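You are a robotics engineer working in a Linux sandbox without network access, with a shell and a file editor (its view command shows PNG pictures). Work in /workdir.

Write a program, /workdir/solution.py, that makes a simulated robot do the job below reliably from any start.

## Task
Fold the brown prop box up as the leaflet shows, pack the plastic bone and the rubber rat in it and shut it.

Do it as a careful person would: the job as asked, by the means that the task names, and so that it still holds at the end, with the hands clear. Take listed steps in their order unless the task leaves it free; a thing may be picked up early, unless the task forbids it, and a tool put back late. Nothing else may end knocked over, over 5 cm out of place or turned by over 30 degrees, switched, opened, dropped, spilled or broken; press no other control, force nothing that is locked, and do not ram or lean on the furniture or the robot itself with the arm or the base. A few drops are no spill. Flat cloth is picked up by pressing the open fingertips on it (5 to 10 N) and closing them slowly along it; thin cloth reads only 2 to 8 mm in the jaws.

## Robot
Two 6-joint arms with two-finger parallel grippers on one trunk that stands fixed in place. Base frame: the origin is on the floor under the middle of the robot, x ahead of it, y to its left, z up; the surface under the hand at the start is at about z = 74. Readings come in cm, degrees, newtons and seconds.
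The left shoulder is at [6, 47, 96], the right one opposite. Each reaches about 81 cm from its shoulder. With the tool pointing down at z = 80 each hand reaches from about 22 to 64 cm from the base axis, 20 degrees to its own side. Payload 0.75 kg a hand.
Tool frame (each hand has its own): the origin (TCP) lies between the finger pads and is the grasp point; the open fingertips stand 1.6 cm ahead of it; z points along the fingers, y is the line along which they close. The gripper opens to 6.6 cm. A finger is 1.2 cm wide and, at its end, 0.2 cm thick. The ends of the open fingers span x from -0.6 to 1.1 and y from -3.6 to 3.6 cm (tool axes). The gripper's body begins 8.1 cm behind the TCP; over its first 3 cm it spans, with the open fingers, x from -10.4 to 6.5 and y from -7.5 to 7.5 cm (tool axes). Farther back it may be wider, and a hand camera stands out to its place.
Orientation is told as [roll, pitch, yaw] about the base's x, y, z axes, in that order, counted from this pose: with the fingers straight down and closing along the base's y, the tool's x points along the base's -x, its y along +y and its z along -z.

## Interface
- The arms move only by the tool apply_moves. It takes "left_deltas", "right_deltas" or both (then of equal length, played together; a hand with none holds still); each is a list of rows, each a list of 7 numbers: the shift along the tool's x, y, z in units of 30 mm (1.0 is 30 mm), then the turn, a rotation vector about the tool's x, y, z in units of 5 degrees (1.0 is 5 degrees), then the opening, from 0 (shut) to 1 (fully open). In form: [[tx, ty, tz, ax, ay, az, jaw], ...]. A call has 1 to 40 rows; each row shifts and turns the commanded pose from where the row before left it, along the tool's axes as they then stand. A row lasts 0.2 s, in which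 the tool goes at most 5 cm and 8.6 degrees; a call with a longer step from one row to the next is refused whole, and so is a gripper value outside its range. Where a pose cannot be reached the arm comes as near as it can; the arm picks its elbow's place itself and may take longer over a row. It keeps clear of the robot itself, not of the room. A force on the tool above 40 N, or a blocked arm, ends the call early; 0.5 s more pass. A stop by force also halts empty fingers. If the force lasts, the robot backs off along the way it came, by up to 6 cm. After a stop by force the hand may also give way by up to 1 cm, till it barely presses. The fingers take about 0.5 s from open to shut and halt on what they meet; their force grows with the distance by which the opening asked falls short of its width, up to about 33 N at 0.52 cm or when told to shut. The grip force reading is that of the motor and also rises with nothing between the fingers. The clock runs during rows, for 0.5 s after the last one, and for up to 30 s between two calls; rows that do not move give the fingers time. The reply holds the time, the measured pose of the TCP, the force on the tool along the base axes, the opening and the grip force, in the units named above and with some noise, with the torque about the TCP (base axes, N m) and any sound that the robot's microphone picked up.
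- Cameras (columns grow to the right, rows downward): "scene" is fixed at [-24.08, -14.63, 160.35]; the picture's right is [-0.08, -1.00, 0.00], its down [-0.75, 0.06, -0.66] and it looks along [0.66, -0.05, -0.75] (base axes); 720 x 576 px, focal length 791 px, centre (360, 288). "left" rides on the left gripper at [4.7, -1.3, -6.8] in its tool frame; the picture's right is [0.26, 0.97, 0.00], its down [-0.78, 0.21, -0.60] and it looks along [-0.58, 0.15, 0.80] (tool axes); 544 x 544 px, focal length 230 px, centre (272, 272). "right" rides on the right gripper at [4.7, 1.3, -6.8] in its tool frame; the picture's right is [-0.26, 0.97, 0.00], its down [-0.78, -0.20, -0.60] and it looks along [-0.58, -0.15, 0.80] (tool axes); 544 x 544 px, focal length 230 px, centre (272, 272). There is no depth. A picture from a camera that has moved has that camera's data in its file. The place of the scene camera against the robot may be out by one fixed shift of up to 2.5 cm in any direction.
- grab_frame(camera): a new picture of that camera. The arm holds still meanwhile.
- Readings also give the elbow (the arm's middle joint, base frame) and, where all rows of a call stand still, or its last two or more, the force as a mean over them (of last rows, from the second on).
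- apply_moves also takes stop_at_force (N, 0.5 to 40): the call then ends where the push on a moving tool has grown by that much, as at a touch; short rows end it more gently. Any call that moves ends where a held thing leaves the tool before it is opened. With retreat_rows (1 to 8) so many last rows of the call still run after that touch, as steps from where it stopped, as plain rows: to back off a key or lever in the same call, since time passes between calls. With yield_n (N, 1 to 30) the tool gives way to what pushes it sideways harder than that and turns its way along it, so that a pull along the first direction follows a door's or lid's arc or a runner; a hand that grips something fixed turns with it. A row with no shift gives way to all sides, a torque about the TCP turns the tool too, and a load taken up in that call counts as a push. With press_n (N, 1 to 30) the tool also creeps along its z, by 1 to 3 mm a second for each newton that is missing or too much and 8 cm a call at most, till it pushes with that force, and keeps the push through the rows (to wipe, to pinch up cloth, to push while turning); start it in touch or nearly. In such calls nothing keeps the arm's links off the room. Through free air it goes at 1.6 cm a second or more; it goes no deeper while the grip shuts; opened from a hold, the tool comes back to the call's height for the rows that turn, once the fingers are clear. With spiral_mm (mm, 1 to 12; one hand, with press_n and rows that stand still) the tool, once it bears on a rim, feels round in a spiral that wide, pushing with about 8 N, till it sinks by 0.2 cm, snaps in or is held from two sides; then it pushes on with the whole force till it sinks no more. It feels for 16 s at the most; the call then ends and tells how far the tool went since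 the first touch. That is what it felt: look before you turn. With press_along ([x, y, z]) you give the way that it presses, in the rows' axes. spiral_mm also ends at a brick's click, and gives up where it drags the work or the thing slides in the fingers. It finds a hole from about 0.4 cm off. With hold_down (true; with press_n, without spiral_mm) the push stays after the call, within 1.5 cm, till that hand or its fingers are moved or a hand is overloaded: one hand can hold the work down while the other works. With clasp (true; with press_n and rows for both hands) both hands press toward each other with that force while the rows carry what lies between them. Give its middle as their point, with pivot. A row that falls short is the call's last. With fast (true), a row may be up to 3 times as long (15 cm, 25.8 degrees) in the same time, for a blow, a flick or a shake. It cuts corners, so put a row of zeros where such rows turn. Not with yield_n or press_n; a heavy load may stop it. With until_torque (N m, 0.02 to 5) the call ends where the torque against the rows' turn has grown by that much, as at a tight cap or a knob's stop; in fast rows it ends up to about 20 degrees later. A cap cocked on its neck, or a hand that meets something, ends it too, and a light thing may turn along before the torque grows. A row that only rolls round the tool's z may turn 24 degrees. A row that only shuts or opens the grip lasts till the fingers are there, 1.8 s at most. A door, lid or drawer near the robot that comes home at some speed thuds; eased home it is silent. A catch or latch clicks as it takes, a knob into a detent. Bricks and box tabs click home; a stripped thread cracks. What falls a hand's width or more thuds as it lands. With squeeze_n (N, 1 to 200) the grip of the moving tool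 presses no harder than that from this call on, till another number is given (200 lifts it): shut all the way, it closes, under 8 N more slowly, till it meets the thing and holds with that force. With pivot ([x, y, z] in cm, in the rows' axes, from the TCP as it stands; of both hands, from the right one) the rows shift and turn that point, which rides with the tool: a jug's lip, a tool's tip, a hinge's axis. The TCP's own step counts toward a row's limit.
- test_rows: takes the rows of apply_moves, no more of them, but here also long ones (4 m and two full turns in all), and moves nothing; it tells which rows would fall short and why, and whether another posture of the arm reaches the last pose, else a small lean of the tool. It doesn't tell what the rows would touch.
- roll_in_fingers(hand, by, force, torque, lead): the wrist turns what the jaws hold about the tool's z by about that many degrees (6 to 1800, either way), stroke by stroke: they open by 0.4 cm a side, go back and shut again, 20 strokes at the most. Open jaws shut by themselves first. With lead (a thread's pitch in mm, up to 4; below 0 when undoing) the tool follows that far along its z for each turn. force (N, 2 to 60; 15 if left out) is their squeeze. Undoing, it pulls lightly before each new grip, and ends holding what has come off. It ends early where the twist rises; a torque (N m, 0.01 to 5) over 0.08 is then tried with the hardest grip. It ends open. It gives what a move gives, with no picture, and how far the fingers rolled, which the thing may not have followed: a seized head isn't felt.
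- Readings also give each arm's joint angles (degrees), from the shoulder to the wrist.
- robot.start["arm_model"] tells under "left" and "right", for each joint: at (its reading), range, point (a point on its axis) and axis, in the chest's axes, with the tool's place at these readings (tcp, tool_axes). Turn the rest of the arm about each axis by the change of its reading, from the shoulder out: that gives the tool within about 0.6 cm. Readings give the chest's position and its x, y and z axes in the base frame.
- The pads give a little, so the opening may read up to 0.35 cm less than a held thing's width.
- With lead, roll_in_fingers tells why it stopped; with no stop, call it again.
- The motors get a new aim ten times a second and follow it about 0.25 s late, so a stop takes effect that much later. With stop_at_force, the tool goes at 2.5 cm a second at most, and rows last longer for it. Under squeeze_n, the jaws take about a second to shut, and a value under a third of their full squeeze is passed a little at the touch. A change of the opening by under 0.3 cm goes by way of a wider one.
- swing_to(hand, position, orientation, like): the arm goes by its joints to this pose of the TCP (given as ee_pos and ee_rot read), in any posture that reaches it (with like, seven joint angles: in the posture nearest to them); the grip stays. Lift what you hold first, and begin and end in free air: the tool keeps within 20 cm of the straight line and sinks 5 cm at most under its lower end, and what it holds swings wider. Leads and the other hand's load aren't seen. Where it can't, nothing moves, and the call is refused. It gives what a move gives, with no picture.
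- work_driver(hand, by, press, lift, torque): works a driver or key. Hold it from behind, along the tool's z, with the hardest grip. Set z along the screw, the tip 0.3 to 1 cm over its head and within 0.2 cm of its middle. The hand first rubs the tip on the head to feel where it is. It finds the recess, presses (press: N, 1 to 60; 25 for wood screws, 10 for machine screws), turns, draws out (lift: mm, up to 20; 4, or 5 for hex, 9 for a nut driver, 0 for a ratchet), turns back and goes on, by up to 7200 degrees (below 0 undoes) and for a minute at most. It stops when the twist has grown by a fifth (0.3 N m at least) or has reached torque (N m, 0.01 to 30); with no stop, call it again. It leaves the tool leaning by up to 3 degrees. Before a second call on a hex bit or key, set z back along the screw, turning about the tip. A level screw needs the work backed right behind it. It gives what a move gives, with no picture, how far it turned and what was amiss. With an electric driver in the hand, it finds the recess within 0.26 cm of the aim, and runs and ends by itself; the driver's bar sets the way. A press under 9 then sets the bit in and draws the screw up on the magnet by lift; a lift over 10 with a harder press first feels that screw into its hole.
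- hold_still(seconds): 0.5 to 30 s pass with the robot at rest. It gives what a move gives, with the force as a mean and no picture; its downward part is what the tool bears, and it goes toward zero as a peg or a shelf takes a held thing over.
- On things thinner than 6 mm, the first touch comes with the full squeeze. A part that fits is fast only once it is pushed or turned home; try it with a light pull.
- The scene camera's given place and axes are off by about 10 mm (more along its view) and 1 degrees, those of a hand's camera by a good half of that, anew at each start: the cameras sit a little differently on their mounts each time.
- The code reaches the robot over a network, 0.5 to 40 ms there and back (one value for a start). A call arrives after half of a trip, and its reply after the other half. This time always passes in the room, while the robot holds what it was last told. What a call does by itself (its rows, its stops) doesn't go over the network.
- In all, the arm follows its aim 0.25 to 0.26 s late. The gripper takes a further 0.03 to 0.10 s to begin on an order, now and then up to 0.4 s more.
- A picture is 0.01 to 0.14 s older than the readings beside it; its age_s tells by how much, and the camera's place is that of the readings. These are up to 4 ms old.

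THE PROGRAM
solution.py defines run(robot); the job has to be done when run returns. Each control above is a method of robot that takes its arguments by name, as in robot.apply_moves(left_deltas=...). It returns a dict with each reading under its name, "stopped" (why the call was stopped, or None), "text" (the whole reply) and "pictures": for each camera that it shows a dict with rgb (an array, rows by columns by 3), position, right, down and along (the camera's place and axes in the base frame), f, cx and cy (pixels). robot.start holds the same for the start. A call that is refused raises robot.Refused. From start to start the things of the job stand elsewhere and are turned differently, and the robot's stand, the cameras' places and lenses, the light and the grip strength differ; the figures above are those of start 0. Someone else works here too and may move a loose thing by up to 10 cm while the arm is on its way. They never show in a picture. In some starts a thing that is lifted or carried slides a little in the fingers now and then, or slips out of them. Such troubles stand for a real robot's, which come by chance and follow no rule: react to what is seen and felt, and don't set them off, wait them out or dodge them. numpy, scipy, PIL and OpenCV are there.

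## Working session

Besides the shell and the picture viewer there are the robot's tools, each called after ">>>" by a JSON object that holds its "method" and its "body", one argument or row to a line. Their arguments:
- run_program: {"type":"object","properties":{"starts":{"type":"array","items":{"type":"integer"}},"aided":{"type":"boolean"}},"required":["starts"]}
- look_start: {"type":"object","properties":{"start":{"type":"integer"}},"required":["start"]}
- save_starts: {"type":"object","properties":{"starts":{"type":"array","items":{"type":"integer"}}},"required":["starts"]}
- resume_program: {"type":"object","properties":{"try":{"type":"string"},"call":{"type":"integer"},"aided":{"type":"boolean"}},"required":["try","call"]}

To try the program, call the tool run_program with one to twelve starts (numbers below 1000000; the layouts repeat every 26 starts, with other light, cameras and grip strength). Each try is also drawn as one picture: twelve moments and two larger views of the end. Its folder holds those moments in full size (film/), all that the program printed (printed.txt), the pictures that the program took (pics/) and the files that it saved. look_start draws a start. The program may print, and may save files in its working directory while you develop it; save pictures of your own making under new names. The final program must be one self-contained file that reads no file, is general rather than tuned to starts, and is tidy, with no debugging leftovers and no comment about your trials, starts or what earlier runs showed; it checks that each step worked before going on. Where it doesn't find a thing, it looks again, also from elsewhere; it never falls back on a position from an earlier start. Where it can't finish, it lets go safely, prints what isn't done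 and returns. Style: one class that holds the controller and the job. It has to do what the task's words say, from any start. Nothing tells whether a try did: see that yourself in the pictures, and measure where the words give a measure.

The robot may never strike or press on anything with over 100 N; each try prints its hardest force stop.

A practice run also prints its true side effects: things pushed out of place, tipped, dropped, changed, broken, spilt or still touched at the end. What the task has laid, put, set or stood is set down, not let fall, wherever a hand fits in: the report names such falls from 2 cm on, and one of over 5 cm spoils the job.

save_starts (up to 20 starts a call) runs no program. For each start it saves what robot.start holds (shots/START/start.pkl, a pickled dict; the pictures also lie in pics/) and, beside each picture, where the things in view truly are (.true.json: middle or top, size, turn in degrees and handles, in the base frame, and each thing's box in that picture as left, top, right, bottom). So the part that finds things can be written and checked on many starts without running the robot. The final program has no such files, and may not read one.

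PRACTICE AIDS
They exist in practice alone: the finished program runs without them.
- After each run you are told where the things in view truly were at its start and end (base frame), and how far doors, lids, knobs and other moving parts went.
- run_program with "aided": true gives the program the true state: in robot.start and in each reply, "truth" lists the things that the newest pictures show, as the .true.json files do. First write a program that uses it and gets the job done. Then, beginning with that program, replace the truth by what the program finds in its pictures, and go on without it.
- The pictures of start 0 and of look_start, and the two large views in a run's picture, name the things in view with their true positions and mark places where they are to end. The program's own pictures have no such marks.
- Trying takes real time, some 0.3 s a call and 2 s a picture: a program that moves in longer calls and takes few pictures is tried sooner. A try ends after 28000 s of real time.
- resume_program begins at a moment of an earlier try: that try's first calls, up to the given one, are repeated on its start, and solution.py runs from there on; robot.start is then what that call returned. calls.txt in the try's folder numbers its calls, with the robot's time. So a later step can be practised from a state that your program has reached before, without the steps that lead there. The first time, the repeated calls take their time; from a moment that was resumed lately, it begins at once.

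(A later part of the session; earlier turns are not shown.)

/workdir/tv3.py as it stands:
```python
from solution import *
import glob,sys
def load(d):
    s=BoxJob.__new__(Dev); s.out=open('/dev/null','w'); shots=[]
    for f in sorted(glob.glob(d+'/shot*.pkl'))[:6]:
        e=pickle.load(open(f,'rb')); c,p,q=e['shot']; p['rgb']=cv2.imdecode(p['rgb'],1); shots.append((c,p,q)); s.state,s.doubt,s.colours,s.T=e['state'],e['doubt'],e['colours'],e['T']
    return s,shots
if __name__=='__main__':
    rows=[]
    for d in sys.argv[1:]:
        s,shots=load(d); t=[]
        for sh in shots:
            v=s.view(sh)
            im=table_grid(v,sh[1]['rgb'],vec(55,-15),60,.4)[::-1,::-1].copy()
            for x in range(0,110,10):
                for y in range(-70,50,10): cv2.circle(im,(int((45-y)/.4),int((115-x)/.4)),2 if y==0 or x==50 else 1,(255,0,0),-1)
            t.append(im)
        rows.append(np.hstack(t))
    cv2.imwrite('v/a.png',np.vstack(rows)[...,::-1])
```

```bash
cd /workdir/dev; cat ops7.py; grep -n "def " ops10.py; sed -n 1,50p ops10.py; cat ops13.py; cat e15.py
```

```text
def BW(b,p,R,**k):
    o,F=b.E.box(); return Way(F.T@(A(*p)-o),F.T@R,**k)
def carry(b,h,name,to,yaw_to):
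    t=b.T[name]; c=A(*t['centre'][:2],74); c2=A(*to,74); cand=[]; dy=(yaw_to-t['yaw']+90)%180-90
    for fl in(0,180):
        for lam in(-30,-15,0,15,30):
            for phi in(-24,-12,0,12,24):
                R=RZ(t['yaw']+fl)@RX(phi)@RY(lam)@R0; z=.55+abs(cs_(phi)[1])*1.6+.6*abs(cs_(lam)[1])
                W=lambda p,dz,R,j,z=z:BW(b,p+UP*(z+dz),R,jaw=j,pt=A(.25,0,1.65)); R2=RZ(dy)@R
                ws=[W(c,9,R,.55),W(c,0,R,.55),W(c,0,R,0),W(c,8,R,0),W(c2,8,R2,0),W(c2,0,R2,0),W(c2,0,R2,.55),W(c2,9,R2,.55)]
                cand.append((min(5,score(b,h,ws))-.04*abs(phi)-.02*abs(lam),ws))
    sc,ws=max(cand,key=lambda x:x[0]); b.swing(**{h:ws[0]},tag=f'carry {sc:.0f}'); M(b,h,ws[1]); ws[2].n=6; M(b,h,ws[2],squeeze_n=15,tag='grip'); M(b,h,ws[3:6],step=3); ws[6].n=4; M(b,h,ws[6:],tag='put')
def roll(b,k=.9,FH=25,ph=40,X0=0):
    b.sync(); h='left'; t0=b.ang('roll')
    def mk(fl,lam):
        def way(y,z,phi,w=6.59,cmd=None,F=(0,0),n=None):
            c=A(0,-cs_(phi)[0],cs_(phi)[1]); up=A(0,cs_(phi)[1],cs_(phi)[0]); l=lam; up=up*cs_(l)[0]-A(cs_(l)[1],0,0)
            return Way(A(X0,y,z+.6*cs_(l)[1]*cs_(phi)[0])+c*w/2,aim(-up,c*fl),F=(0,*F),jaw=np.clip((w if cmd is None else cmd)/6.59,0,1),pt=A(.25,0,1.65),n=n)
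        return way
    KEY=lambda w:[w(18,6,ph),w(15,.3,ph),w(8.8,3.5,ph),w(8.8,3.6,34,6),w(8.8,3.6,15,4),w(8.8,2,0,1),w(8.8,9,0,3)]
    sc,w=max([(min(8,score(b,h,KEY(w)))-lam*.1,w) for fl in(-1,) for lam in(0,6,12) for w in[mk(fl,lam)]],key=lambda x:x[0])
    W=holder(b,'right',(0,-4,0),KEY(w),tilts=(15,22,28)); hold(b,'right',W,FH); b.sync()
    def on(f,**kw):
        H=A(8.67,.15)+.15*cs_(f-90); p=H+5.6*cs_(f)-np.interp(f,[8,30,90-ph],[.8,.9,1.3])*cs_(90-ph) if f<90-ph else H+np.interp(f,[50,90],[4.3,4])*cs_(f)
        return w(p[0]+b.shift()[1],max(p[1],.2),ph,F=k*min(f,18)/4.5*cs_(f+90)+[-2*(f<45),0],**kw)
    b.swing(left=w(18,9,ph),tag=f'roll {sc:.0f}'); b.pic(h); b.sync()
    M(b,h,[w(17.5,5,ph),w(16,1,ph)]); M(b,h,[w(15.3,.2,ph,F=(0,-1.5),n=3),w(14.3,.2,ph,F=(-1,-1.5),n=3),w(13.6,.2,ph,F=(-3,0),n=3)],tag='plough',learn=0)
    for f in(14,22,32,44,58,72,82,88): M(b,h,on(f,n=3),tag=f'f{f}',learn=.7)
    rest(b,5); b.pic('scene'); b.store(); d=b.shift()
    def vee(t,phi,l=3.4,sq=0,dy=0,F=3,n=2):
        wt=np.interp(t,[90,155,180],[8,15,65]); T=panel_frames({'front wall':90,'wall top':wt,'inner wall':t-wt})['inner wall']; q=(T[0]@[0,14.24+l,-.15]+T[1])[1:]
        ww=min(6.59,(8.82-q[0])/cs_(phi)[0]); z=min(4.2,q[1]-ww*cs_(phi)[1])
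        return w(8.95+d[1]+dy,z,phi,ww,ww-sq,F=(-F,0),n=n)
    for t,p in((t0-15,ph),(t0,30),(105,20),(120,18),(135,18),(150,18),(160,18)): M(b,h,vee(t,p),squeeze_n=33,tag=f'vee{t:.0f}',learn=.7)
    b.store(); unhold(b,'right',W); b.swing(right=ik('right',PARK['right'],rot([0,0,0])),tag='free')
    M(b,h,[vee(t,p,sq=s,dy=dy,F=0) for t,p,s,dy in((160,12,0,2),(162,6,.1,4),(164,0,.1,6))],tag='vee164',learn=.7)
    for t,s in((170,.2),(175,.4),(180,.6),(180,1)): M(b,h,vee(t,0,sq=s,dy=6,F=0,n=3),tag=f'vee{t}',learn=0); b.say(st(b,h),b.ang('wall top'),b.ang('inner wall'),b.ang('front wall'))
    rest(b,6); b.store()
    y=14.82+d[1]; M(b,h,[w(y,2.2,0,1,0,n=3),w(y+1.5,2.2,0,4,n=4),w(y+1.5,9,0,4)],tag='open'); b.pic('left'); b.say(b.angles(True))
def turn_to(b,x,y,yaw):
    """drag by the lid end, then by the base"""
    for k in range(2):
        b.sync(); o,F=b.E.box(); tgt=lambda p:(A(x,y,74)+RZ(yaw)@A(*p,0)-o-F@A(*p,0))[:2]
        if abs((b.E.x[-1]-yaw+180)%360-180)>6:
            p=(0,-27); d=(RZ((yaw-b.E.x[-1]+180)%360-180)@F@A(0,-27-2,0)-F@A(0,-27-2,0))[:2]; shove(b,'right',p,d); o,F=b.E.box()
        if np.linalg.norm(o[:2]-[x,y])>1.2: shove(b,'right',(0,-5),A(x,y)-o[:2])
1:def chord(b,name):
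4:def wi(b,look=True):
7:def stroke2(f,name,sq=10,F=18,top=42,hold=4,bite=1.2,dh=0,clear=.65,deep=-2.6):
22:def curl2(b,s1,s2,bite,dh,go=50):
31:def curl3(b):
40:def roll(b,FH=25,ph=46,X0=0):
42:    def mk(fl,lam):
43:        def way(y,z,phi,w=6.59,cmd=None,F=(0,0),n=None):
50:    def show(): b.pic(h); b.say('   ',st(b,h),*[b.ang(n) for n in('front wall','wall top','inner wall','left side','right side')])
51:    def go(ws,tag,**k):
56:    def on(f,n=2):
59:    def pin(f,phi,ww,dz=0,k=0,n=2):
68:def tuck(b,W=None,FH=25,X=0):
70:    def w(y,z,phi,w=6.59,cmd=None,F=(0,0),n=None):
73:    def vee(t,a,phi,Fz,dy=0,sq=0,Fy=3):
76:    def show(): b.pic(h); b.say('   ',st(b,h),*[b.ang(n) for n in('front wall','wall top','inner wall','left side','right side')])
def chord(b,name):
    if name!='roll': return b.ang(name)
    c=cs_(b.ang('inner wall')); return b.ang('wall top')+np.degrees(np.arctan2(4.58*c[1],.68+4.58*c[0]))
def wi(b,look=True):
    if look: b.pic('right')
    return f"{b.ang('wall top'):.0f}/{b.ang('inner wall'):.0f}"+(f"/f{b.ang('front wall'):.0f}" if b.ang('front wall')>3 else '')
def stroke2(f,name,sq=10,F=18,top=42,hold=4,bite=1.2,dh=0,clear=.65,deep=-2.6):
    b,h=f.b,f.h; b.sync(); al=chord(b,name); ui=max(deep,f.L*cs_(al)[0]+clear+.2*(al<8)-6.59)
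    w0=f.width(ui,0,al); p0=-np.degrees(.22/w0)*(al<12); w0=f.width(ui,p0,al); W=min(6.59,w0+1)
    seat(f,ui,al,W,F,p0)
    M(b,h,[f.way(ui,.2,p0,w0,w0,F,n=3),f.way(ui,.2,p0,w0,w0-bite,F,n=1),f.way(ui,.2,p0,w0,w0-bite,F,n=5)],squeeze_n=sq,step=9); w1=b.wd(h); g1=b.last[h+'_grip_force']
    h0=f.L*cs_(al)[1]; ws=[]
    for phi in np.r_[p0+2,p0+4,np.linspace(p0+7,top,11)]:
        hh=np.interp(phi,[0,top],[h0,max(min(h0,1.2),h0-dh)])
        a=phi+np.degrees(np.arcsin(min(.95,(hh-ui*cs_(phi)[1])/f.L))); w=f.width(ui,phi,a); ws.append(f.way(ui,.2,phi,w,max(0,w-bite),F*np.interp(phi,[10,top],[1,.8]),n=1))
    M(b,h,ws); out=f'[{al:.0f} ui{ui:.1f} w{w1-w0:.1f}g{g1:.0f},{b.wd(h)-w:.1f} {wi(b)} c{chord(b,name):.0f}/{a:.0f} d{b.shift()@f.u:.1f}{st(b,h)}'
    if hold: rest(b,hold)
    r=.55*(a-25); W=min(6.59,gap(f,ui,0,r)+1.2)
    ws=[f.way(ui,.2,top,w,F=F*.8,n=1),f.way(ui,.2,top,W,F=F*.8,n=4),f.way(ui,.2,top/2,W,F=F/2)]
    M(b,h,ws+[f.way(ui,.2,top/2,W,F=F/2,n=2),f.way(ui,1.2,top/2,W,n=3),f.way(ui,6,0,W)],learn=0)
    b.say(f'#{b.calls}',name,out,'] ->',wi(b))
def curl2(b,s1,s2,bite,dh,go=50):
    f=best_flap(b,'right',(0,13.56),(0,1),(1,0),5.22,(0,),(12,17)); over(f,-1)
    for k in range(7):
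        a=chord(b,'roll')
        if a>=go: break
        if a<17: stroke2(f,'roll',sq=s1,F=21)
        else: stroke2(f,'roll',sq=s2,F=16,bite=bite,dh=dh)
    else: return
    fold(f,'roll',max(-3.6,f.L*cs_(a)[0]-5.9),[(90,1,14),(105,20,14),(120,34,14),(140,36,14)],F=14,hold=6,marks=3); b.say(wi(b))
def curl3(b):
    f=best_flap(b,'right',(0,13.56),(0,1),(1,0),5.22,(0,),(12,17)); over(f,-1)
    for k in range(9):
        a=chord(b,'roll')
        if a>=42: break
        if a<17: stroke2(f,'roll',sq=6.5,F=21)
        else: stroke2(f,'roll',sq=4.5,F=16)
    else: raise RuntimeError('no curl')
    fold(f,'roll',max(-3.6,f.L*cs_(a)[0]-5.9),[(90,1,14),(105,20,14),(120,34,14),(140,36,14),(155,32,14)],F=14,hold=8,marks=3); b.say(wi(b))
def roll(b,FH=25,ph=46,X0=0):
    b.sync(); h='left'
    def mk(fl,lam):
        def way(y,z,phi,w=6.59,cmd=None,F=(0,0),n=None):
            c=A(0,-cs_(phi)[0],cs_(phi)[1]); up=A(0,cs_(phi)[1],cs_(phi)[0]); up=up*cs_(lam)[0]-A(cs_(lam)[1],0,0)
            return Way(A(X0,y,z)+c*w/2,aim(-up,c*fl),F=(0,*F),jaw=np.clip((w if cmd is None else cmd)/6.59,0,1),pt=A(.25,0,1.65),n=n)
        return way
    KEY=lambda w:[w(13,4,0,0),w(18,6,ph),w(15,.3,ph),w(12,2.5,ph),w(8.8,3.5,ph),w(8.8,3.6,15,4),w(8.8,2,10,2)]
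    sc,w=max([(min(8,score(b,h,KEY(w)))-lam*.1,w) for lam in(0,6) for w in[mk(-1,lam)]],key=lambda x:x[0])
    W=holder(b,'right',(0,-4,0),KEY(w),tilts=(15,22,28),zc=7.5); hold(b,'right',W,FH); b.sync()
    def show(): b.pic(h); b.say('   ',st(b,h),*[b.ang(n) for n in('front wall','wall top','inner wall','left side','right side')])
def nudge(b,goal=9,top=28):
    f=best_flap(b,'right',(0,13.56),(0,1),(1,0),5.22,(0,),(12,17)); over(f,-1)
    for k,sq in enumerate((7,7,8,9,10,11)):
        if chord(b,'roll')>=goal: return
        stroke2(f,'roll',sq=sq,F=21,top=top,hold=2)
    raise RuntimeError('no nudge')
def bend_top(b,FH=25,end=104,Y=10.8):
    b.sync(); h='left'; a0=chord(b,'roll'); JW=2.5
    def on(w,a,n=2):
        ph=np.interp(a,[30,90],[46,56]); H=A(13.56,.15)+.15*cs_(a-90)
        p=H+5.2*cs_(a)-1.3*cs_(90-ph) if a<90-ph else H+np.interp(a,[90-ph,90],[3.9,3.9])*cs_(a)
        if p[1]<.2: p=p+(.2-p[1])/cs_(90-ph)[1]*cs_(90-ph)
        return Wl(w,p,ph,3*cs_(a+90)*min(1,a/15)+[0,-2*(a<12)],n)
    def Wl(w,p,ph,F=(0,0),n=None):
        q=A(*p)+JW*A(-cs_(ph)[0],cs_(ph)[1])*0
        return w(q[0]+b.shift()[1],q[1],ph,JW,F=F,n=n)
    c=[]
    for X in(-3,0,3):
        w=lway(X); KEY=[w(21,3,46,JW)]+[on(w,a) for a in(15,60,90,end)]
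        m,W=holder2(b,'right',(0,Y,0),KEY,[(t,a) for t in(30,36) for a in(75,90,105)]); c.append((min(m,score(b,h,KEY)/4),X,W))
    b.say([(round(x[0],1),x[1]) for x in c]); m,X,W=max(c,key=lambda x:x[0]); w=lway(X); b.say(W(0).R[:,0],W(0).R[:,2])
    def show(): b.pic(h); b.say('   ',st(b,h),*[b.ang(n) for n in('front wall','wall top','inner wall')])
    hold(b,'right',W,FH); b.swing(left=w(22,9,46,JW),tag='over'); b.pic(h); b.sync()
    M(b,h,[w(21,2,46,JW),w(20,.2,46,JW,F=(0,-2),n=4)])
    for As in((0,a0,a0+10,a0+20),(45,58,70),(82,94,end)): M(b,h,[on(w,a) for a in As],learn=0,tag=f'a{As[-1]:.0f}'); show()
    rest(b,5); M(b,h,[on(w,80),on(w,60),w(20,3,50,JW),w(20,10,46,JW)],learn=0); unhold(b,'right',W); show()
def wall(b,sx,nm,v):
    h='right'; lam=10; nm+=' side'; F=[20,16,23,13][v]
    f=best_flap(b,h,(sx*8.15,0),(sx,0),(0,1),4.9,(0,),(lam,)); over(f,-1)
    if not lift(f,nm,sq=[10,9,11,8][v],F=F,hold=5,ui=[-.8,-1.2,-1.2,-.8][v]): return False
    T=[(85,5,14),(100,25,14),(120,36,16),(140,36,18),(153,32,20)]
    for k in range(2):
        if b.ang(nm)<86: fold(f,nm,max(-4.8,4.9*cs_(b.ang(nm))[0]-5.9),T,F=14,hold=8,marks=3)
    return b.ang(nm)>80
def run(robot):
    b=begin_right(robot); v=variant()%4
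    try:
        place(b,42,-21)
        ok=[wall(b,1,'left',v),wall(b,-1,'right',v)]; b.pic('scene'); b.store()
        for sx,nm,o in ((1,'left',ok[0]),(-1,'right',ok[1])):
            if o:
                for sy,n in((-1,'back'),(1,'front')): sweep(b,'right',sx,sy,f'{nm} {n} ear',hold=4,F=[14,10,14,7][v])
    except RuntimeError as e: b.say(e)
    b.travel('right',PARK['right'],rot([0,0,0])); b.pic('scene'); b.store(); b.save()
```

```bash
cd /workdir/dev; cat ops12.py ops16.py ops17.py ops18.py; for f in e28 e29 e31 e33; do echo "#### $f"; cat $f.py; done
```

```text
def lway(X,lam=0):
    def way(y,z,phi,w=6.59,cmd=None,F=(0,0),n=None):
        c=A(0,-cs_(phi)[0],cs_(phi)[1]); up=A(0,cs_(phi)[1],cs_(phi)[0]); up=up*cs_(lam)[0]-A(cs_(lam)[1],0,0)
        return Way(A(X,y,z)+c*w/2,aim(-up,-c),F=(0,*F),jaw=np.clip((w if cmd is None else cmd)/6.59,0,1),pt=A(.25,0,1.65),n=n)
    return way
def holder2(b,h,p,others,dirs,zc=6):
    p=A(*p); c=[]
    for tilt,az in dirs:
        for yaw in range(0,360,15):
            R=aim(lean(az,tilt),A(*cs_(yaw),0))
            W=lambda z,F=(0,0,0),n=None,d=(0,0,0),R=R:Way(p+UP*z+d,R,F=F,jaw=0,pt=A(.25-.6*np.clip(R[2,0]*8,-1,1),0,1.68),n=n)
            c.append((min(3,apart(W(0),others),(sph(W(0))[:-1,2]-SPH[:-1,3]).min()-zc+1,(55-stretch(b,h,[W(0)]))/2),W))
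    return max([(min(m,score(b,h,[W(9),W(0)])/4),W) for m,W in sorted(c,key=lambda x:-x[0])[:30]],key=lambda x:x[0])
def bend_top(b,FH=25,end=122,Y=11):
    b.sync(); h='left'; a0=chord(b,'roll')
    def on(w,a,n=2):
        ph=np.interp(a,[30,90],[46,56]); p=A(13.56,.15)+np.interp(a,[20,60,120],[3.6,4,3.6])*cs_(a)+.45*cs_(a-90)
        return w(p[0]+b.shift()[1],max(.4,p[1]),ph,2.5*0,F=3*cs_(a+90),n=n)
    c=[]
    for X in(-5,0,4):
        w=lway(X); KEY=[w(21,3,46,0)]+[on(w,a) for a in(15,60,90,end)]
        m,W=holder2(b,'right',(0,Y,0),KEY,[(t,a) for t in(30,36) for a in(75,90,105)]); c.append((min(m,score(b,h,KEY)/4),X,W))
    b.say([(round(x[0],1),x[1]) for x in c]); m,X,W=max(c,key=lambda x:x[0]); w=lway(X); b.say(W(0).R[:,0],W(0).R[:,2])
    def show(): b.pic(h); b.say('   ',st(b,h),*[b.ang(n) for n in('front wall','wall top','inner wall')])
    hold(b,'right',W,FH); b.swing(left=w(22,9,46,0),tag='over'); b.pic(h); b.sync()
    M(b,h,[w(21,2,46,0),w(20,.5,46,0)])
    for As in((a0-8,a0,a0+15,a0+30),(70,85,100),(110,end)): M(b,h,[on(w,a) for a in As],learn=0,tag=f'a{As[-1]:.0f}'); show()
    rest(b,5); M(b,h,[on(w,100),on(w,70),w(19,5,50,0),w(19,10,46,0)],learn=0); unhold(b,'right',W); show()
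def roll(b,FH=25,ph=46):
    b.sync(); h='left'; w=lway(0); t0=chord(b,'roll')
    KEY=[w(13,4,0,0),w(18,6,ph),w(15,.3,ph),w(12,2.5,ph),w(8.8,3.5,ph),w(8.8,3.6,15,4),w(8.8,2,10,2)]
    W=holder(b,'right',(0,-4,0),KEY,tilts=(15,22,28),zc=7.5); hold(b,'right',W,FH); b.sync()
    def show(): b.pic(h); b.say('   ',st(b,h),*[b.ang(n) for n in('front wall','wall top','inner wall','left side','right side')])
    def go(ws,tag,**k):
        for i in range(3):
            r=M(b,h,ws(),tag=tag,**{'learn':0,**k})
            if not r['stopped']: return
            M(b,'right',[W(.2,(0,0,-3),2),W(.2,(0,0,-FH),4)])
    def on(f,n=2):
        H=A(8.67,.15)+.15*cs_(f-90); phi=np.interp(f,[50,80],[ph,57]); p=H+5.4*cs_(f)-1.4*cs_(90-ph) if f<90-ph else H+np.interp(f,[90-ph,90],[4,4])*cs_(f)
        return w(p[0]+b.shift()[1],max(p[1],.3),phi,F=3*cs_(f+90),n=n)
    def pin(f,ww,dz=0,k=0,n=2):
        phi=max(-5,85-t0-f); p=A(8.67,.15)+5.1*cs_(f)+(2.8+dz)*cs_(90-phi)+ww/2*cs_(-phi); return w(p[0]+b.shift()[1],p[1],phi,ww,F=k*cs_(f+90),n=n)
    b.swing(left=pin(0,3.2,8),tag='roll'); b.pic(h); b.sync()
    M(b,h,[pin(0,3.2,4),pin(0,3.2),pin(0,0,n=5),pin(0,0,n=3)],squeeze_n=25,tag='pinch')
    go(lambda:[pin(f,0,k=min(6,f/3)) for f in(10,20,30,38)],'lift'); rest(b,3); show()
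    M(b,h,[pin(22,0),pin(22,3.2,n=4),pin(22,3.2,4),w(21,7,ph),w(18,1,ph)],tag='back',learn=0); f0=b.ang('front wall'); show()
    for fs in((f0,f0+8,f0+16),(48,56),(64,72),(80,88,94)): go(lambda:[on(f) for f in fs],f'f{fs[-1]}')
    rest(b,3); show(); b.store(); tuck(b,W,FH)
def tuck(b,W=None,FH=25,X=0):
    h='left'; d=b.shift(); w=lway(X); t0=b.ang('roll')
    def vee(t,dy=0,sq=0,Fy=4,phi=None):
        T=(45,70,90,105,120,135,150,162,180); a=np.interp(t,T,(2.9,2.8,2.8,3,3.2,3.4,3.6,3.8,3.9)); Fz=np.interp(t,T,(0,4,6,7,7,6,5,4,3))
        if phi is None: phi=np.interp(t,T,(57,50,42,35,28,21,15,13,0))
        wt=np.interp(t,[45,100,165],[15,40,90]); T=panel_frames({'front wall':90,'wall top':wt,'inner wall':t-wt})['inner wall']; q=(T[0]@[0,14.24+a,-.15]+T[1])[1:]
        ww=(8.82-q[0])/cs_(phi)[0]; return w(8.7+d[1]+dy,q[1]-ww*cs_(phi)[1],phi,ww,ww-sq,F=(-Fy,-Fz),n=3)
    def show(): b.pic(h); b.say('   ',st(b,h),*[b.ang(n) for n in('front wall','wall top','inner wall','left side','right side')])
    for t in(45,70,90,105,120,135,150,162): M(b,h,vee(t),tag=f'vee{t}',learn=0,squeeze_n=40); show()
    b.store()
    if W: unhold(b,'right',W)
    else: p,R=b.planned('right'); M(b,'right',[Way(p,R,n=4),Way(p+UP*1.5,R,n=3),Way(p+UP*11,R)])
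    b.swing(right=ik('right',PARK['right'],rot([0,0,0])),tag='free')
    M(b,h,[vee(162,dy,Fy=0,phi=p) for p,dy in((12,1),(6,2),(0,3))],tag='level',learn=0); show()
    for t,s in((172,0),(180,0),(180,.3),(180,1)): M(b,h,vee(t,3,s,0,0),tag=f'vee{t}',learn=0); show()
    b.sync(); b.store(); y=8.85; M(b,h,[w(y,1.3,0,1,0,n=3),w(y+1.5,1.3,0,4,n=4),w(y+1.5,1.3,0,4,n=3)],tag='open'); show()
    if b.ang('wall top')>70 and b.ang('inner wall')>75: M(b,h,w(y+1.5,9,0,4)); b.pic('left')
    b.say(b.angles(True))
ROLL=np.array([
 # fw  wt  iw   a   roll lam  Fy  Fz
 (42,  52,  1, 2.6, 48, 0, 0, 0),
 (52,  62,  3, 2.6, 50, 0, -1, -1),
 (62,  70,  5, 2.6, 52, 0, -2, -1.5),
 (74,  72,  5, 2.6, 54, 0, -4, -1),
 (81,  77,  5, 2.7, 48, 0, -4, -2.5),
 (83,  88,  7, 2.8, 38, 0, -3, -4),
 (85,  93, 14, 3.1, 28, 0, -3, -5),
 (89,  96, 30, 3.3, 19, 0, -3, -6),
 (90,  97, 46, 4.0, 12, 0, -3, -5)])
ERR=[0,0]
def roll_way(b,u,X=0,off=0,n=None,Fz=None,sq=0):
    f,wt,iw,a,phi,lam,fy,fz=[np.interp(u,np.arange(len(ROLL)),ROLL[:,k]) for k in range(8)]
    P=panel_frames({'front wall':f,'wall top':wt,'inner wall':iw})['inner wall']; th=f+wt+iw
    q=(P[0]@[0,14.24+a,-.15]+P[1])[1:]+(off+np.interp(th,[100,150,200],[.2,.15,0]))*cs_(th-90)+[0,.6*cs_(lam)[1]]
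    H=A(8.67,.15)+.15*cs_(f-90); w=4.3
    if u>=3: C=H+4.9*cs_(f)-q; w=max(np.linalg.solve(np.array([cs_(f),-cs_(-phi)]).T,q-H)[1],C@cs_(-phi)-.07*C@cs_(90-phi),.9)
    p=q+w*cs_(-phi)
    return lway(X,lam)(p[0]+b.shift()[1]+ERR[0],p[1]+ERR[1],phi,w,max(0,w-sq),F=(fy,fz if Fz is None else Fz),n=n)
def roll(b,FH=25,ph=50):
    b.sync(); h='left'; w=lambda u,**k:roll_way(b,u,**k); o=lway(0); t0=chord(b,'roll')
    def on(f,n=2,off=0):
        p=A(8.67,.15)+(.3+off)*cs_(f-90)+4.0*cs_(f); return o(p[0]+b.shift()[1],max(p[1],.4),ph,0,F=3*cs_(f+90)*(off==0),n=n)
    def pin(f,ww,dz=0,k=0,n=2):
        phi=max(-5,85-t0-f); p=A(8.67,.15)+5.1*cs_(f)+(2.8+dz)*cs_(90-phi)+ww/2*cs_(-phi); return o(p[0]+b.shift()[1],p[1],phi,ww,F=k*cs_(f+90),n=n)
    KEY=[pin(0,3.2),pin(35,0),on(20),on(88)]+[w(u) for u in range(9)]+[o(8.8,.2,5,3.3)]
    W=holder(b,'right',(0,-5,0),KEY,tilts=(15,22,28),zc=7.5); hold(b,'right',W,FH); b.sync()
    def show(): b.pic(h); b.say('   ',st(b,h),*[b.ang(n) for n in('front wall','wall top','inner wall','left side','right side','left front ear','right front ear')])
    b.swing(left=pin(0,3.2,8),tag='roll'); b.pic(h); b.sync()
    M(b,h,[pin(0,3.2,4)]); M(b,h,[pin(0,3.2),pin(0,0,n=5),pin(0,0,n=3)],squeeze_n=25,tag='pinch',learn=0)
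    M(b,h,[pin(f,0,k=min(6,f/3)) for f in(10,20,30,36)],tag='lift'); rest(b,3); show()
    M(b,h,[pin(22,0),pin(22,3.2,n=4),pin(22,3.2,4),o(16.8,7,30,0)],tag='back'); M(b,h,[o(16,3.5,ph-8,0),o(15,1.2,ph,0)],tag='down'); f0=b.ang('front wall')
    for fs in((f0-5,f0+5,f0+15),(48,60),(72,80,86)): M(b,h,[on(f) for f in fs],tag=f'f{fs[-1]}')
    rest(b,3); show(); M(b,h,[on(65),on(45,off=.5),w(0,off=1.5)],tag='off'); show(); b.store()
    roll2(b,W,1)
def roll2(b,W,u0):
    h='left'; w=lambda u,**k:roll_way(b,u,**k); o_=lway(0); o=lambda y,z,*a,**k:o_(y+b.shift()[1]+ERR[0],z+ERR[1],*a,**k)
    def show(): b.pic(h); b.say('   ',st(b,h),*[b.ang(n) for n in('front wall','wall top','inner wall','left side','right side','left front ear','right front ear')])
    for u in range(u0,9):
        r=M(b,h,[w(x,n=1) for x in np.linspace(u-1,u,6)[(u>1):]],tag=f'u{u}',learn=0,squeeze_n=40); show()
        if u in(5,8): b.store()
    M(b,h,[o(8.85,.1,6,3.3,F=(-2,-5),n=5),o(8.85,0,6,3.3,F=(-2,-7),n=3)],tag='down',learn=0); show()
    for ww,cmd,fz in((2.4,2.4,-4),(1.7,1.6,-3),(1.1,.8,0),(1,0,0),(1,0,-5)): M(b,h,o(8.85,.1,5,ww,cmd,F=(0,fz),n=5),tag=f'w{cmd}',learn=0); show()
    b.store(); M(b,h,[o(9,.6,5,1.3,0,n=2),o(9.6,.8,5,2.6,n=4),o(9.6,.8,5,2.6,n=3)],tag='open',learn=0); show()
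    if b.ang('wall top')>70 and b.ang('inner wall')>80: M(b,h,[o(10,3,8,3),o(11,9,12,3.5)]); b.store(); show()
    b.say(b.angles(True))
def up(b,h,dz=10):
    p,R=b.planned(h); M(b,h,[Way(p,R,n=4),Way(p+UP*dz,R)])
def pway(X,fl=-1,lam=0):
    def way(p,phi,w=0,cmd=None,F=(0,0),n=None):
        c=A(0,-cs_(phi)[0],cs_(phi)[1]); up=A(0,cs_(phi)[1],cs_(phi)[0]); up=up*cs_(lam)[0]-A(cs_(lam)[1],0,0)
        return Way(A(X,*p),aim(-up,c*fl),F=(0,*F),jaw=np.clip((w if cmd is None else cmd)/6.59,0,1),pt=A(.25,0,1.65),n=n)
    return way
def lidpt(bw,ld,d,off=0,fl=None,a=0):
    p=A(-8.65,.15)+4.9*cs_(180-bw)+d*cs_(180-bw-ld)+off*cs_(270-bw-ld)
    return p if fl is None else p+a*cs_(180-bw-ld-fl)
LID=('back wall','lid','lid flap','left lid wing','right lid wing')
def lshow(b,h='right'): b.pic('scene'); b.pic(h); b.say('   ',st(b,'left'),st(b,'right'),*[b.ang(n) for n in LID+('left side','right side','left back ear','wall top')],b.angles().split(' B')[1])
def front_hold(b,F=15,roll=40):
    b.sync(); w=pway(0); b.swing(left=w((10,11),roll),tag='over'); M(b,'left',w((7.9,6.5),roll)); M(b,'left',[w((7.6,5.3),roll,F=(0,-3),n=3),w((7.6,5.3),roll,F=(0,-F),n=4)],tag='hold')
def raise_lid(b):
    b.sync(); h='right'; f0=b.ang('lid flap')
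    def pin(T,ww,out=0,n=2,k=0,w=None):
        fl=f0-T*.2; return (w or W)(lidpt(.8*T,.2*T,16.2,0,fl,2+out),T+fl-90,ww,F=k*cs_(90-T),n=n)
    W=max([pway(0,fl,l) for fl in(1,-1) for l in(0,10)],key=lambda w:score(b,h,[pin(T,0,w=w) for T in(0,20,40,65)]+[pin(38,0,6,w=w)]+[w(lidpt(30,8,14,3),-65)]))
    b.swing(right=pin(0,3.5,7),tag='over'); M(b,h,pin(0,3.5,3)); M(b,h,[pin(0,3.5),pin(0,0,n=5),pin(0,0,n=2)],squeeze_n=15,tag='pinch',learn=0)
    for Ts in((10,20,35),(50,65)): M(b,h,[pin(T,0,k=1) for T in Ts],tag='lift'); lshow(b)
    rest(b,3); M(b,h,[pin(50,0),pin(35,0),pin(35,3.5,n=4),pin(35,3.5,5)],tag='off'); lshow(b)
PATH=np.array([(30,6,14,-65),(50,12,13.5,-65),(70,18,13,-62),(88,28,12,-55),(90,45,11,-45),(90,60,10.5,-35),(90,70,10.5,-28),(90,78,11,-22),(90,84,11.5,-18),(90,90,12,-15)])
def lid_way(b,fl,u,off=.4,F=2,n=None):
    bw,ld,d,phi=[np.interp(u,np.arange(len(PATH)),PATH[:,k]) for k in range(4)]
    return pway(0,fl)(lidpt(bw,ld,d,off),phi,F=F*cs_(90-bw-ld),n=n)
def push_lid(b,us,first=True):
    h='right'; fl=max((1,-1),key=lambda f:score(b,h,[lid_way(b,f,u) for u in range(10)]))
    if first:
        b.sync(); w=pway(0,fl); p=lid_way(b,fl,us[0],4).p[1:]; b.swing(right=w((-34,27),-40),tag='behind'); M(b,h,[w((-34,p[1]+2),-65),lid_way(b,fl,us[0],4,0)],tag='under')
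    for u0,u in zip(us,us[1:]): M(b,h,[lid_way(b,fl,x,n=2) for x in np.linspace(u0,u,4)],tag=f'u{u}',learn=0); lshow(b)
    return fl
def base_hold(b,F=20,Y=2.2):
    b.sync(); m,W=holder2(b,'left',(-1,Y,0),[Way((0,-30,20),R0)],[(t,a) for t in(25,31) for a in(-70,-55,-40)],zc=7.5); b.say('holder',m); hold(b,'left',W,F); return W
def top_way(X,z,F=(0,0),n=None,tilt=48,dy=0,w=1.1):
    return pway(X)(A(8.82+dy,z)-w/2*cs_(tilt),tilt,w,F=F,n=n)
def top_hold(b,F=20,X=-5):
    b.sync(); b.swing(left=top_way(X,11,dy=4),tag='over'); b.pic('left'); b.sync(); M(b,'left',top_way(X,5.6,dy=1.2)); M(b,'left',top_way(X,5.55,dy=-.25,n=4),tag='touch'); b.sync()
    M(b,'left',[top_way(X,5.2,(0,-3),3),top_way(X,5.2,(0,-F),5)],tag='hold')
def raise_lid(b):
    b.sync(); h='right'; f0=b.ang('lid flap')
    def pin(T,ww,out=0,n=2,k=0,w=None):
        fl=f0-T*.15; return (w or W)(lidpt(.9*T,.1*T,16.29,0,fl,2+out),T+fl-90,ww,F=k*cs_(90-T),n=n)
    W=max([pway(0,fl,l) for fl in(1,-1) for l in(0,10)],key=lambda w:score(b,h,[pin(T,0,w=w) for T in(0,20,40,65,80)]+[pin(42,0,6,w=w)]))
    b.swing(right=pin(0,3.5,7),tag='over'); M(b,h,pin(0,3.5,3)); M(b,h,[pin(0,3.5),pin(0,0,n=5),pin(0,0,n=2)],squeeze_n=15,tag='pinch',learn=0)
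    for Ts in((8,16),(24,35),(50,65),(80,)): M(b,h,[pin(T,0,k=1) for T in Ts],tag='lift'); lshow(b)
    rest(b,3); M(b,h,[pin(60,0),pin(40,0),pin(40,3.5,n=4),pin(40,3.5,5)],tag='off'); lshow(b)
def vway(b,W,bw,ld,d,phi,w,F=1.5,n=2,off=.2):
    p=lidpt(bw,ld,d,off)+(w/2+.1)*A(cs_(phi)[0],-cs_(phi)[1]); return W(p,phi,w,F=F*cs_(90-bw-ld),n=n)
def tway(b,W,al,y,F=(0,0),h=2.3,n=3,w=6.59):
    """front tip at y, h under the flap's crease; rear tip on the lid"""
    z=5.05+16.29*cs_(al)[1]-h; ph=min(np.arange(-50,30,.25),key=lambda f:abs((A(y,z)+(w+.1)*A(-cs_(f)[0],cs_(f)[1])-[-8.9,5.05])@cs_(90+al)-.2))
    return W(A(y,z)+w/2*A(-cs_(ph)[0],cs_(ph)[1]),ph,w,F=F,n=n)
def shut(b,X=2.5,dy=0):
    b.sync(); h='right'; f0=b.ang('lid flap'); b0,l0=b.ang('back wall'),b.ang('lid')
    def plan(W):
        v=lambda *a,**k:vway(b,W,*a,**k); t=lambda *a,**k:tway(b,W,*a,**k); d=16.4+2.2/np.tan(np.radians(f0))+.8-6.2
        return [[v(b0,l0,14,-65,0,0,off=4)],[v(b0,l0,14,-65,0,0),v(b0+15,l0+5,14,-65,0),v(70,16,13.5,-65,0)],[v(85,22,13,-60,0),v(88,35,12.5,-55,0)],[v(88,47,d,-50,0),v(88,47,d,-50,6.59,n=5),v(87,55,d,-18,6.59)],
          [t(32,5.4+dy,(-3,-1)),t(25,6.3+dy,(-5,-1))],[t(19,6.9+dy,(-6,-1)),t(15,7.1+dy,(-6,-1))],[t(12,7.3+dy,(-5,-2)),t(9,7.6+dy,(-3,-3),2)],[t(8,8.6,(0,-4),1.5),W((5.4,5.7),-8,6.59,F=(0,-6),n=4),W((5.4,5.6),-10,6.59,F=(0,-8),n=4)]]
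    c=[(min(score(b,h,sum(plan(W),[])),5*apart(top_way(-5,5.3),sum(plan(W),[]))),W) for fl in(1,-1) for l in(0,10,-10) for W in[pway(X,fl,l)]]; b.say([round(x[0],1) for x in c]); W=max(c,key=lambda x:x[0])[1]; P=plan(W)
    b.swing(right=W((-36,24),-40),tag='behind'); M(b,h,W((-33,P[0][0].p[2]+2),-65))
    for i,ws in enumerate(P):
        for w in ws: w.p=w.p+[0,b.shift()[1],0]
        M(b,h,ws,tag=f'u{i}',learn=0,squeeze_n=40); lshow(b)
        if i in(2,3): b.store()
    rest(b,5); M(b,h,[W((5.4,5.7),-10,6.59,n=3),W((5.4,6.5),-10,6.59,n=3),W((3,15),-10,6.59)],tag='up'); lshow(b)
#### e28
def run(robot):
    b=Ctl(robot); b.load('/workdir/runs/047_start15/state371.pkl'); b.say('BEGIN'); b.cap=43; h='left'; o=lway(0)
    def show(): b.pic(h); b.say('   ',st(b,h),*[b.ang(n) for n in('front wall','wall top','inner wall','left side','right side')])
    try:
        b.sync(); M(b,h,[o(9.6,.9,1,2.6,n=3)],tag='up'); show()
        for sq,fs in((10,(8,16)),(33,(15,28))):
            M(b,h,[o(8.85,.9,1,1,.8,n=5),o(8.85,.9,1,1,0,n=5)],tag='sq',squeeze_n=sq,learn=0); rest(b,3); show()
            for f in fs: M(b,h,o(8.85,.7,1,1,0,F=(0,-f),n=5),tag=f'f{f}',learn=0); show()
        M(b,h,[o(8.85,.9,1,1,0,n=3),o(9.6,1,2,2.6,n=4),o(9.6,7,6,2.6)],tag='out'); show()
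    except RuntimeError as e: b.say(e)
    b.pic('scene'); b.store(); b.save()
#### e29
def up(b,h,dz=10):
    p,R=b.planned(h); M(b,h,[Way(p,R,n=4),Way(p+UP*dz,R)])
def press_top(b):
    b.sync(); h='right'; W=None; c=[]
    for fl in(1,-1):
        for t in(10,18):
            R=aim(-UP*cs_(t)[0]+A(.5,.866,0)*cs_(t)[1],A(fl,0,0)); W=lambda X,z,F=0,n=None,R=R:Way(A(X,7.95,z),R,F=(0,0,-F),jaw=0,pt=A(.25,0,1.65),n=n)
            c.append((min(10,score(b,h,[W(0,12),W(0,5)]))+t*.1,W))
    W=max(c,key=lambda x:x[0])[1]; b.swing(right=W(0,12),tag='over'); M(b,h,W(0,6.3))
    for F in(5,15,25): M(b,h,W(0,5.3,F,4),tag=f'top{F}',learn=0); b.pic(h); b.say(st(b,h),b.ang('wall top'),b.ang('inner wall'),b.ang('front wall'))
    M(b,h,[W(0,5.3,0,3),W(0,12)])
def run(robot):
    b=Ctl(robot); b.load('/workdir/runs/049_start15/state390.pkl'); b.say('BEGIN'); b.cap=43
    try:
        up(b,'right'); up(b,'left',8); b.travel('left',PARK['left']+[0,-6,0],rot([0,0,0])); b.pic('scene'); press_top(b); b.store()
        for nm,hg,u,L in(('left lid wing',(7.7,-23.3),(1,0),3.98),('right lid wing',(-7.7,-23.3),(-1,0),3.98),('lid flap',(0,-29.7),(0,-1),3.95)):
            crease(best_flap(b,'right',hg,u,(u[1],u[0]),L,(0,),(12,18)),nm,62,[(85,8,12),(100,26,12),(125,36,12)],sq=11,F=20,n=5); b.store()
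    except RuntimeError as e: b.say(e)
    b.pic('scene'); b.store(); b.save()
#### e31
WT=[(85,8,12),(100,26,13),(125,36,14),(150,35,15),(168,22,16)]
def run(robot):
    b=Ctl(robot); b.load('/workdir/runs/050_start15/state475.pkl'); b.say('BEGIN'); b.cap=43
    try:
        place(b,43,-13,(0,-4)); b.pic('scene'); b.store()
        for nm,hg,u,L in(('left lid wing',(7.7,-23.3),(1,0),3.98),('right lid wing',(-7.7,-23.3),(-1,0),3.98)):
            crease(best_flap(b,'right',hg,u,(u[1],u[0]),L,(0,),(12,18)),nm,90,WT,sq=11,F=20,n=7); b.store()
        b.pic('scene')
        for sx in(1,-1): ear(b,'right',sx,-1,stg=[STG[1],STG[1]],ends=(160,),hold=8); b.store()
    except RuntimeError as e: b.say(e)
    b.pic('scene'); b.store(); b.save()
#### e33
def run(robot):
    b=Ctl(robot); b.load('/workdir/runs/053_start15/state582.pkl'); b.say('BEGIN'); b.cap=43; h='right'
    W=pway(2.5,-1,10); t=lambda *a,**k:tway(b,W,*a,**k)
    def sh(): b.pic(h); b.say('   ',st(b,'left'),st(b,'right'),*[b.ang(n) for n in LID],b.angles().split(' B')[1])
    try:
        for i,ws in enumerate([[t(32,5.4,(-1,-1)),t(25,6.3,(-1.5,-1))],[t(19,6.9,(-2,-1)),t(15,7.1,(-2,-1))],[t(12,7.3,(-2,-2)),t(9,7.6,(-1,-2),2)]]): M(b,h,ws,tag=f'u{i}',learn=0,squeeze_n=40); sh()
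        b.store()
        M(b,'left',[top_way(-5,5.2,n=4),top_way(-5,5.6,dy=1.5,n=3),top_way(-5,11,dy=6)],tag='left off'); sh(); b.travel('left',PARK['left'],rot([0,0,0]))
        for ws in([t(8,8.6,(0,-3),1.2)],[W((5.6,5.8),-10,6.59,F=(0,-3),n=4)],[W((5.6,5.7),-14,6.59,F=(0,-6),n=4)],[W((5.6,5.6),-14,6.59,F=(0,-10),n=4)]): M(b,h,ws,tag='press',learn=0); sh()
        rest(b,10); b.store()
        for z in(6,6.6,7.5,9,15): M(b,h,W((5.6,z),-14,6.59,n=3),tag='up'); sh()
        b.wait(20); sh()
    except RuntimeError as e: b.say(e)
    b.pic('scene'); b.store(); b.save()
```

```bash
cd /workdir; python3 tv3.py runs/055_start26 runs/055_start27 runs/055_start38 runs/055_start49; ls runs/055_start26; cat runs/055_start26/log.txt; cat shots/0/*.true.json | head -c 2500; sed -n 50,67p dev/ops10.py
```

```text
calls.txt
film
film.png
log.txt
pics
printed.txt
shot007.pkl
shot009.pkl
shot011.pkl
shot013.pkl
shot015.pkl
shot017.pkl
solution.py
state18.pkl
#7   look s ok 208 1.00 (35,-24,-44)e(-1.0,-0.3,0.5) 
#7 [ 23.44  -3.63 101.73 -22.83  92.22 -65.37]
#9   look r ok 220 0.93 (37,-22,-44)e(0.4,1.2,0.4) 
#9 [ 33.69   7.14  84.88   0.    87.98 -56.31]
#11   look r ok 171 1.00 (37,-23,-43)e(0.5,0.9,0.6) 
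#11 [ 39.64  16.26  74.44  15.7   76.73 -52.29]
#13   look r ok 81 1.00 (37,-23,-43)e(0.5,0.9,0.7) 
#13 [ 41.08  18.76  78.22  36.4   58.22 -61.67]
#15   look r BAD 0 0.00 (37,-23,-43)e(0.5,0.9,0.7) 
#15 [ 42.51  12.23  83.74  25.85  63.62 125.08]
#17   look r ok 166 1.00 (37,-23,-43)e(0.3,0.6,0.7) 
#18 Traceback (most recent call last):
  File "solution.py", line 980, in run
    s.park('right'); s.store()
                     ~~~~~~~^^
  File "solution.py", line 971, in store
    pickle.dump({k:v for k,v in s.__dict__.items() if k not in('robot','reply','out','plans')},open(f'state{s.calls}.pkl','wb'))
    ~~~~~~~~~~~^^^^^^^^^^^^^^^^^^^^^^^^^^^^^^^^^^^^^^^^^^^^^^^^^^^^^^^^^^^^^^^^^^^^^^^^^^^^^^^^^^^^^^^^^^^^^^^^^^^^^^^^^^^^^^^^^
_pickle.PicklingError: Can't pickle <class '<run_path>.Arm'>: import of module '<run_path>' failed

    def show(): b.pic(h); b.say('   ',st(b,h),*[b.ang(n) for n in('front wall','wall top','inner wall','left side','right side')])
    def go(ws,tag,**k):
        for i in range(3):
            r=M(b,h,ws(),tag=tag,**{'learn':0,**k})
            if not r['stopped']: return
            M(b,'right',[W(.2,(0,0,-3),2),W(.2,(0,0,-FH),4)])
    def on(f,n=2):
        H=A(8.67,.15)+.15*cs_(f-90); p=H+5.05*cs_(f)-1.4*cs_(90-ph) if f<90-ph else H+np.interp(f,[90-ph,90],[3.7,3.3])*cs_(f)
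        return w(p[0]+b.shift()[1],max(p[1],.3),ph,F=3*cs_(f+90),n=n)
    def pin(f,phi,ww,dz=0,k=0,n=2):
        p=A(8.67,.15)+4.9*cs_(f)+(2.6+dz)*cs_(90-phi)+ww/2*cs_(-phi); return w(p[0]+b.shift()[1],p[1],phi,ww,F=k*cs_(f+90),n=n)
    p0=90-b.ang('roll')
    b.swing(left=pin(0,p0,3.5,8),tag=f'roll {sc:.0f}'); b.pic(h); b.sync()
    M(b,h,[pin(0,p0,3.5,4),pin(0,p0,3.5),pin(0,p0,0,n=5),pin(0,p0,0,n=3)],squeeze_n=25,tag='pinch')
    go(lambda:[pin(f,np.interp(f,[0,30],[p0,-8]),0,k=min(6,f/3)) for f in(10,20,30)],'lift'); rest(b,3); show()
    M(b,h,[pin(25,-5,0),pin(25,-5,3.5,n=4),pin(25,0,3.5,5),w(17,7,ph),w(16.5,1,ph)],tag='back',learn=0); f0=b.ang('front wall'); show()
    for fs in((f0,f0+8,f0+16),(48,56),(64,72),(80,88)): go(lambda:[on(f) for f in fs],f'f{fs[-1]}')
    rest(b,3); show(); b.store(); tuck(b,W,FH)cat: 'shots/0/*.true.json': No such file or directory
```

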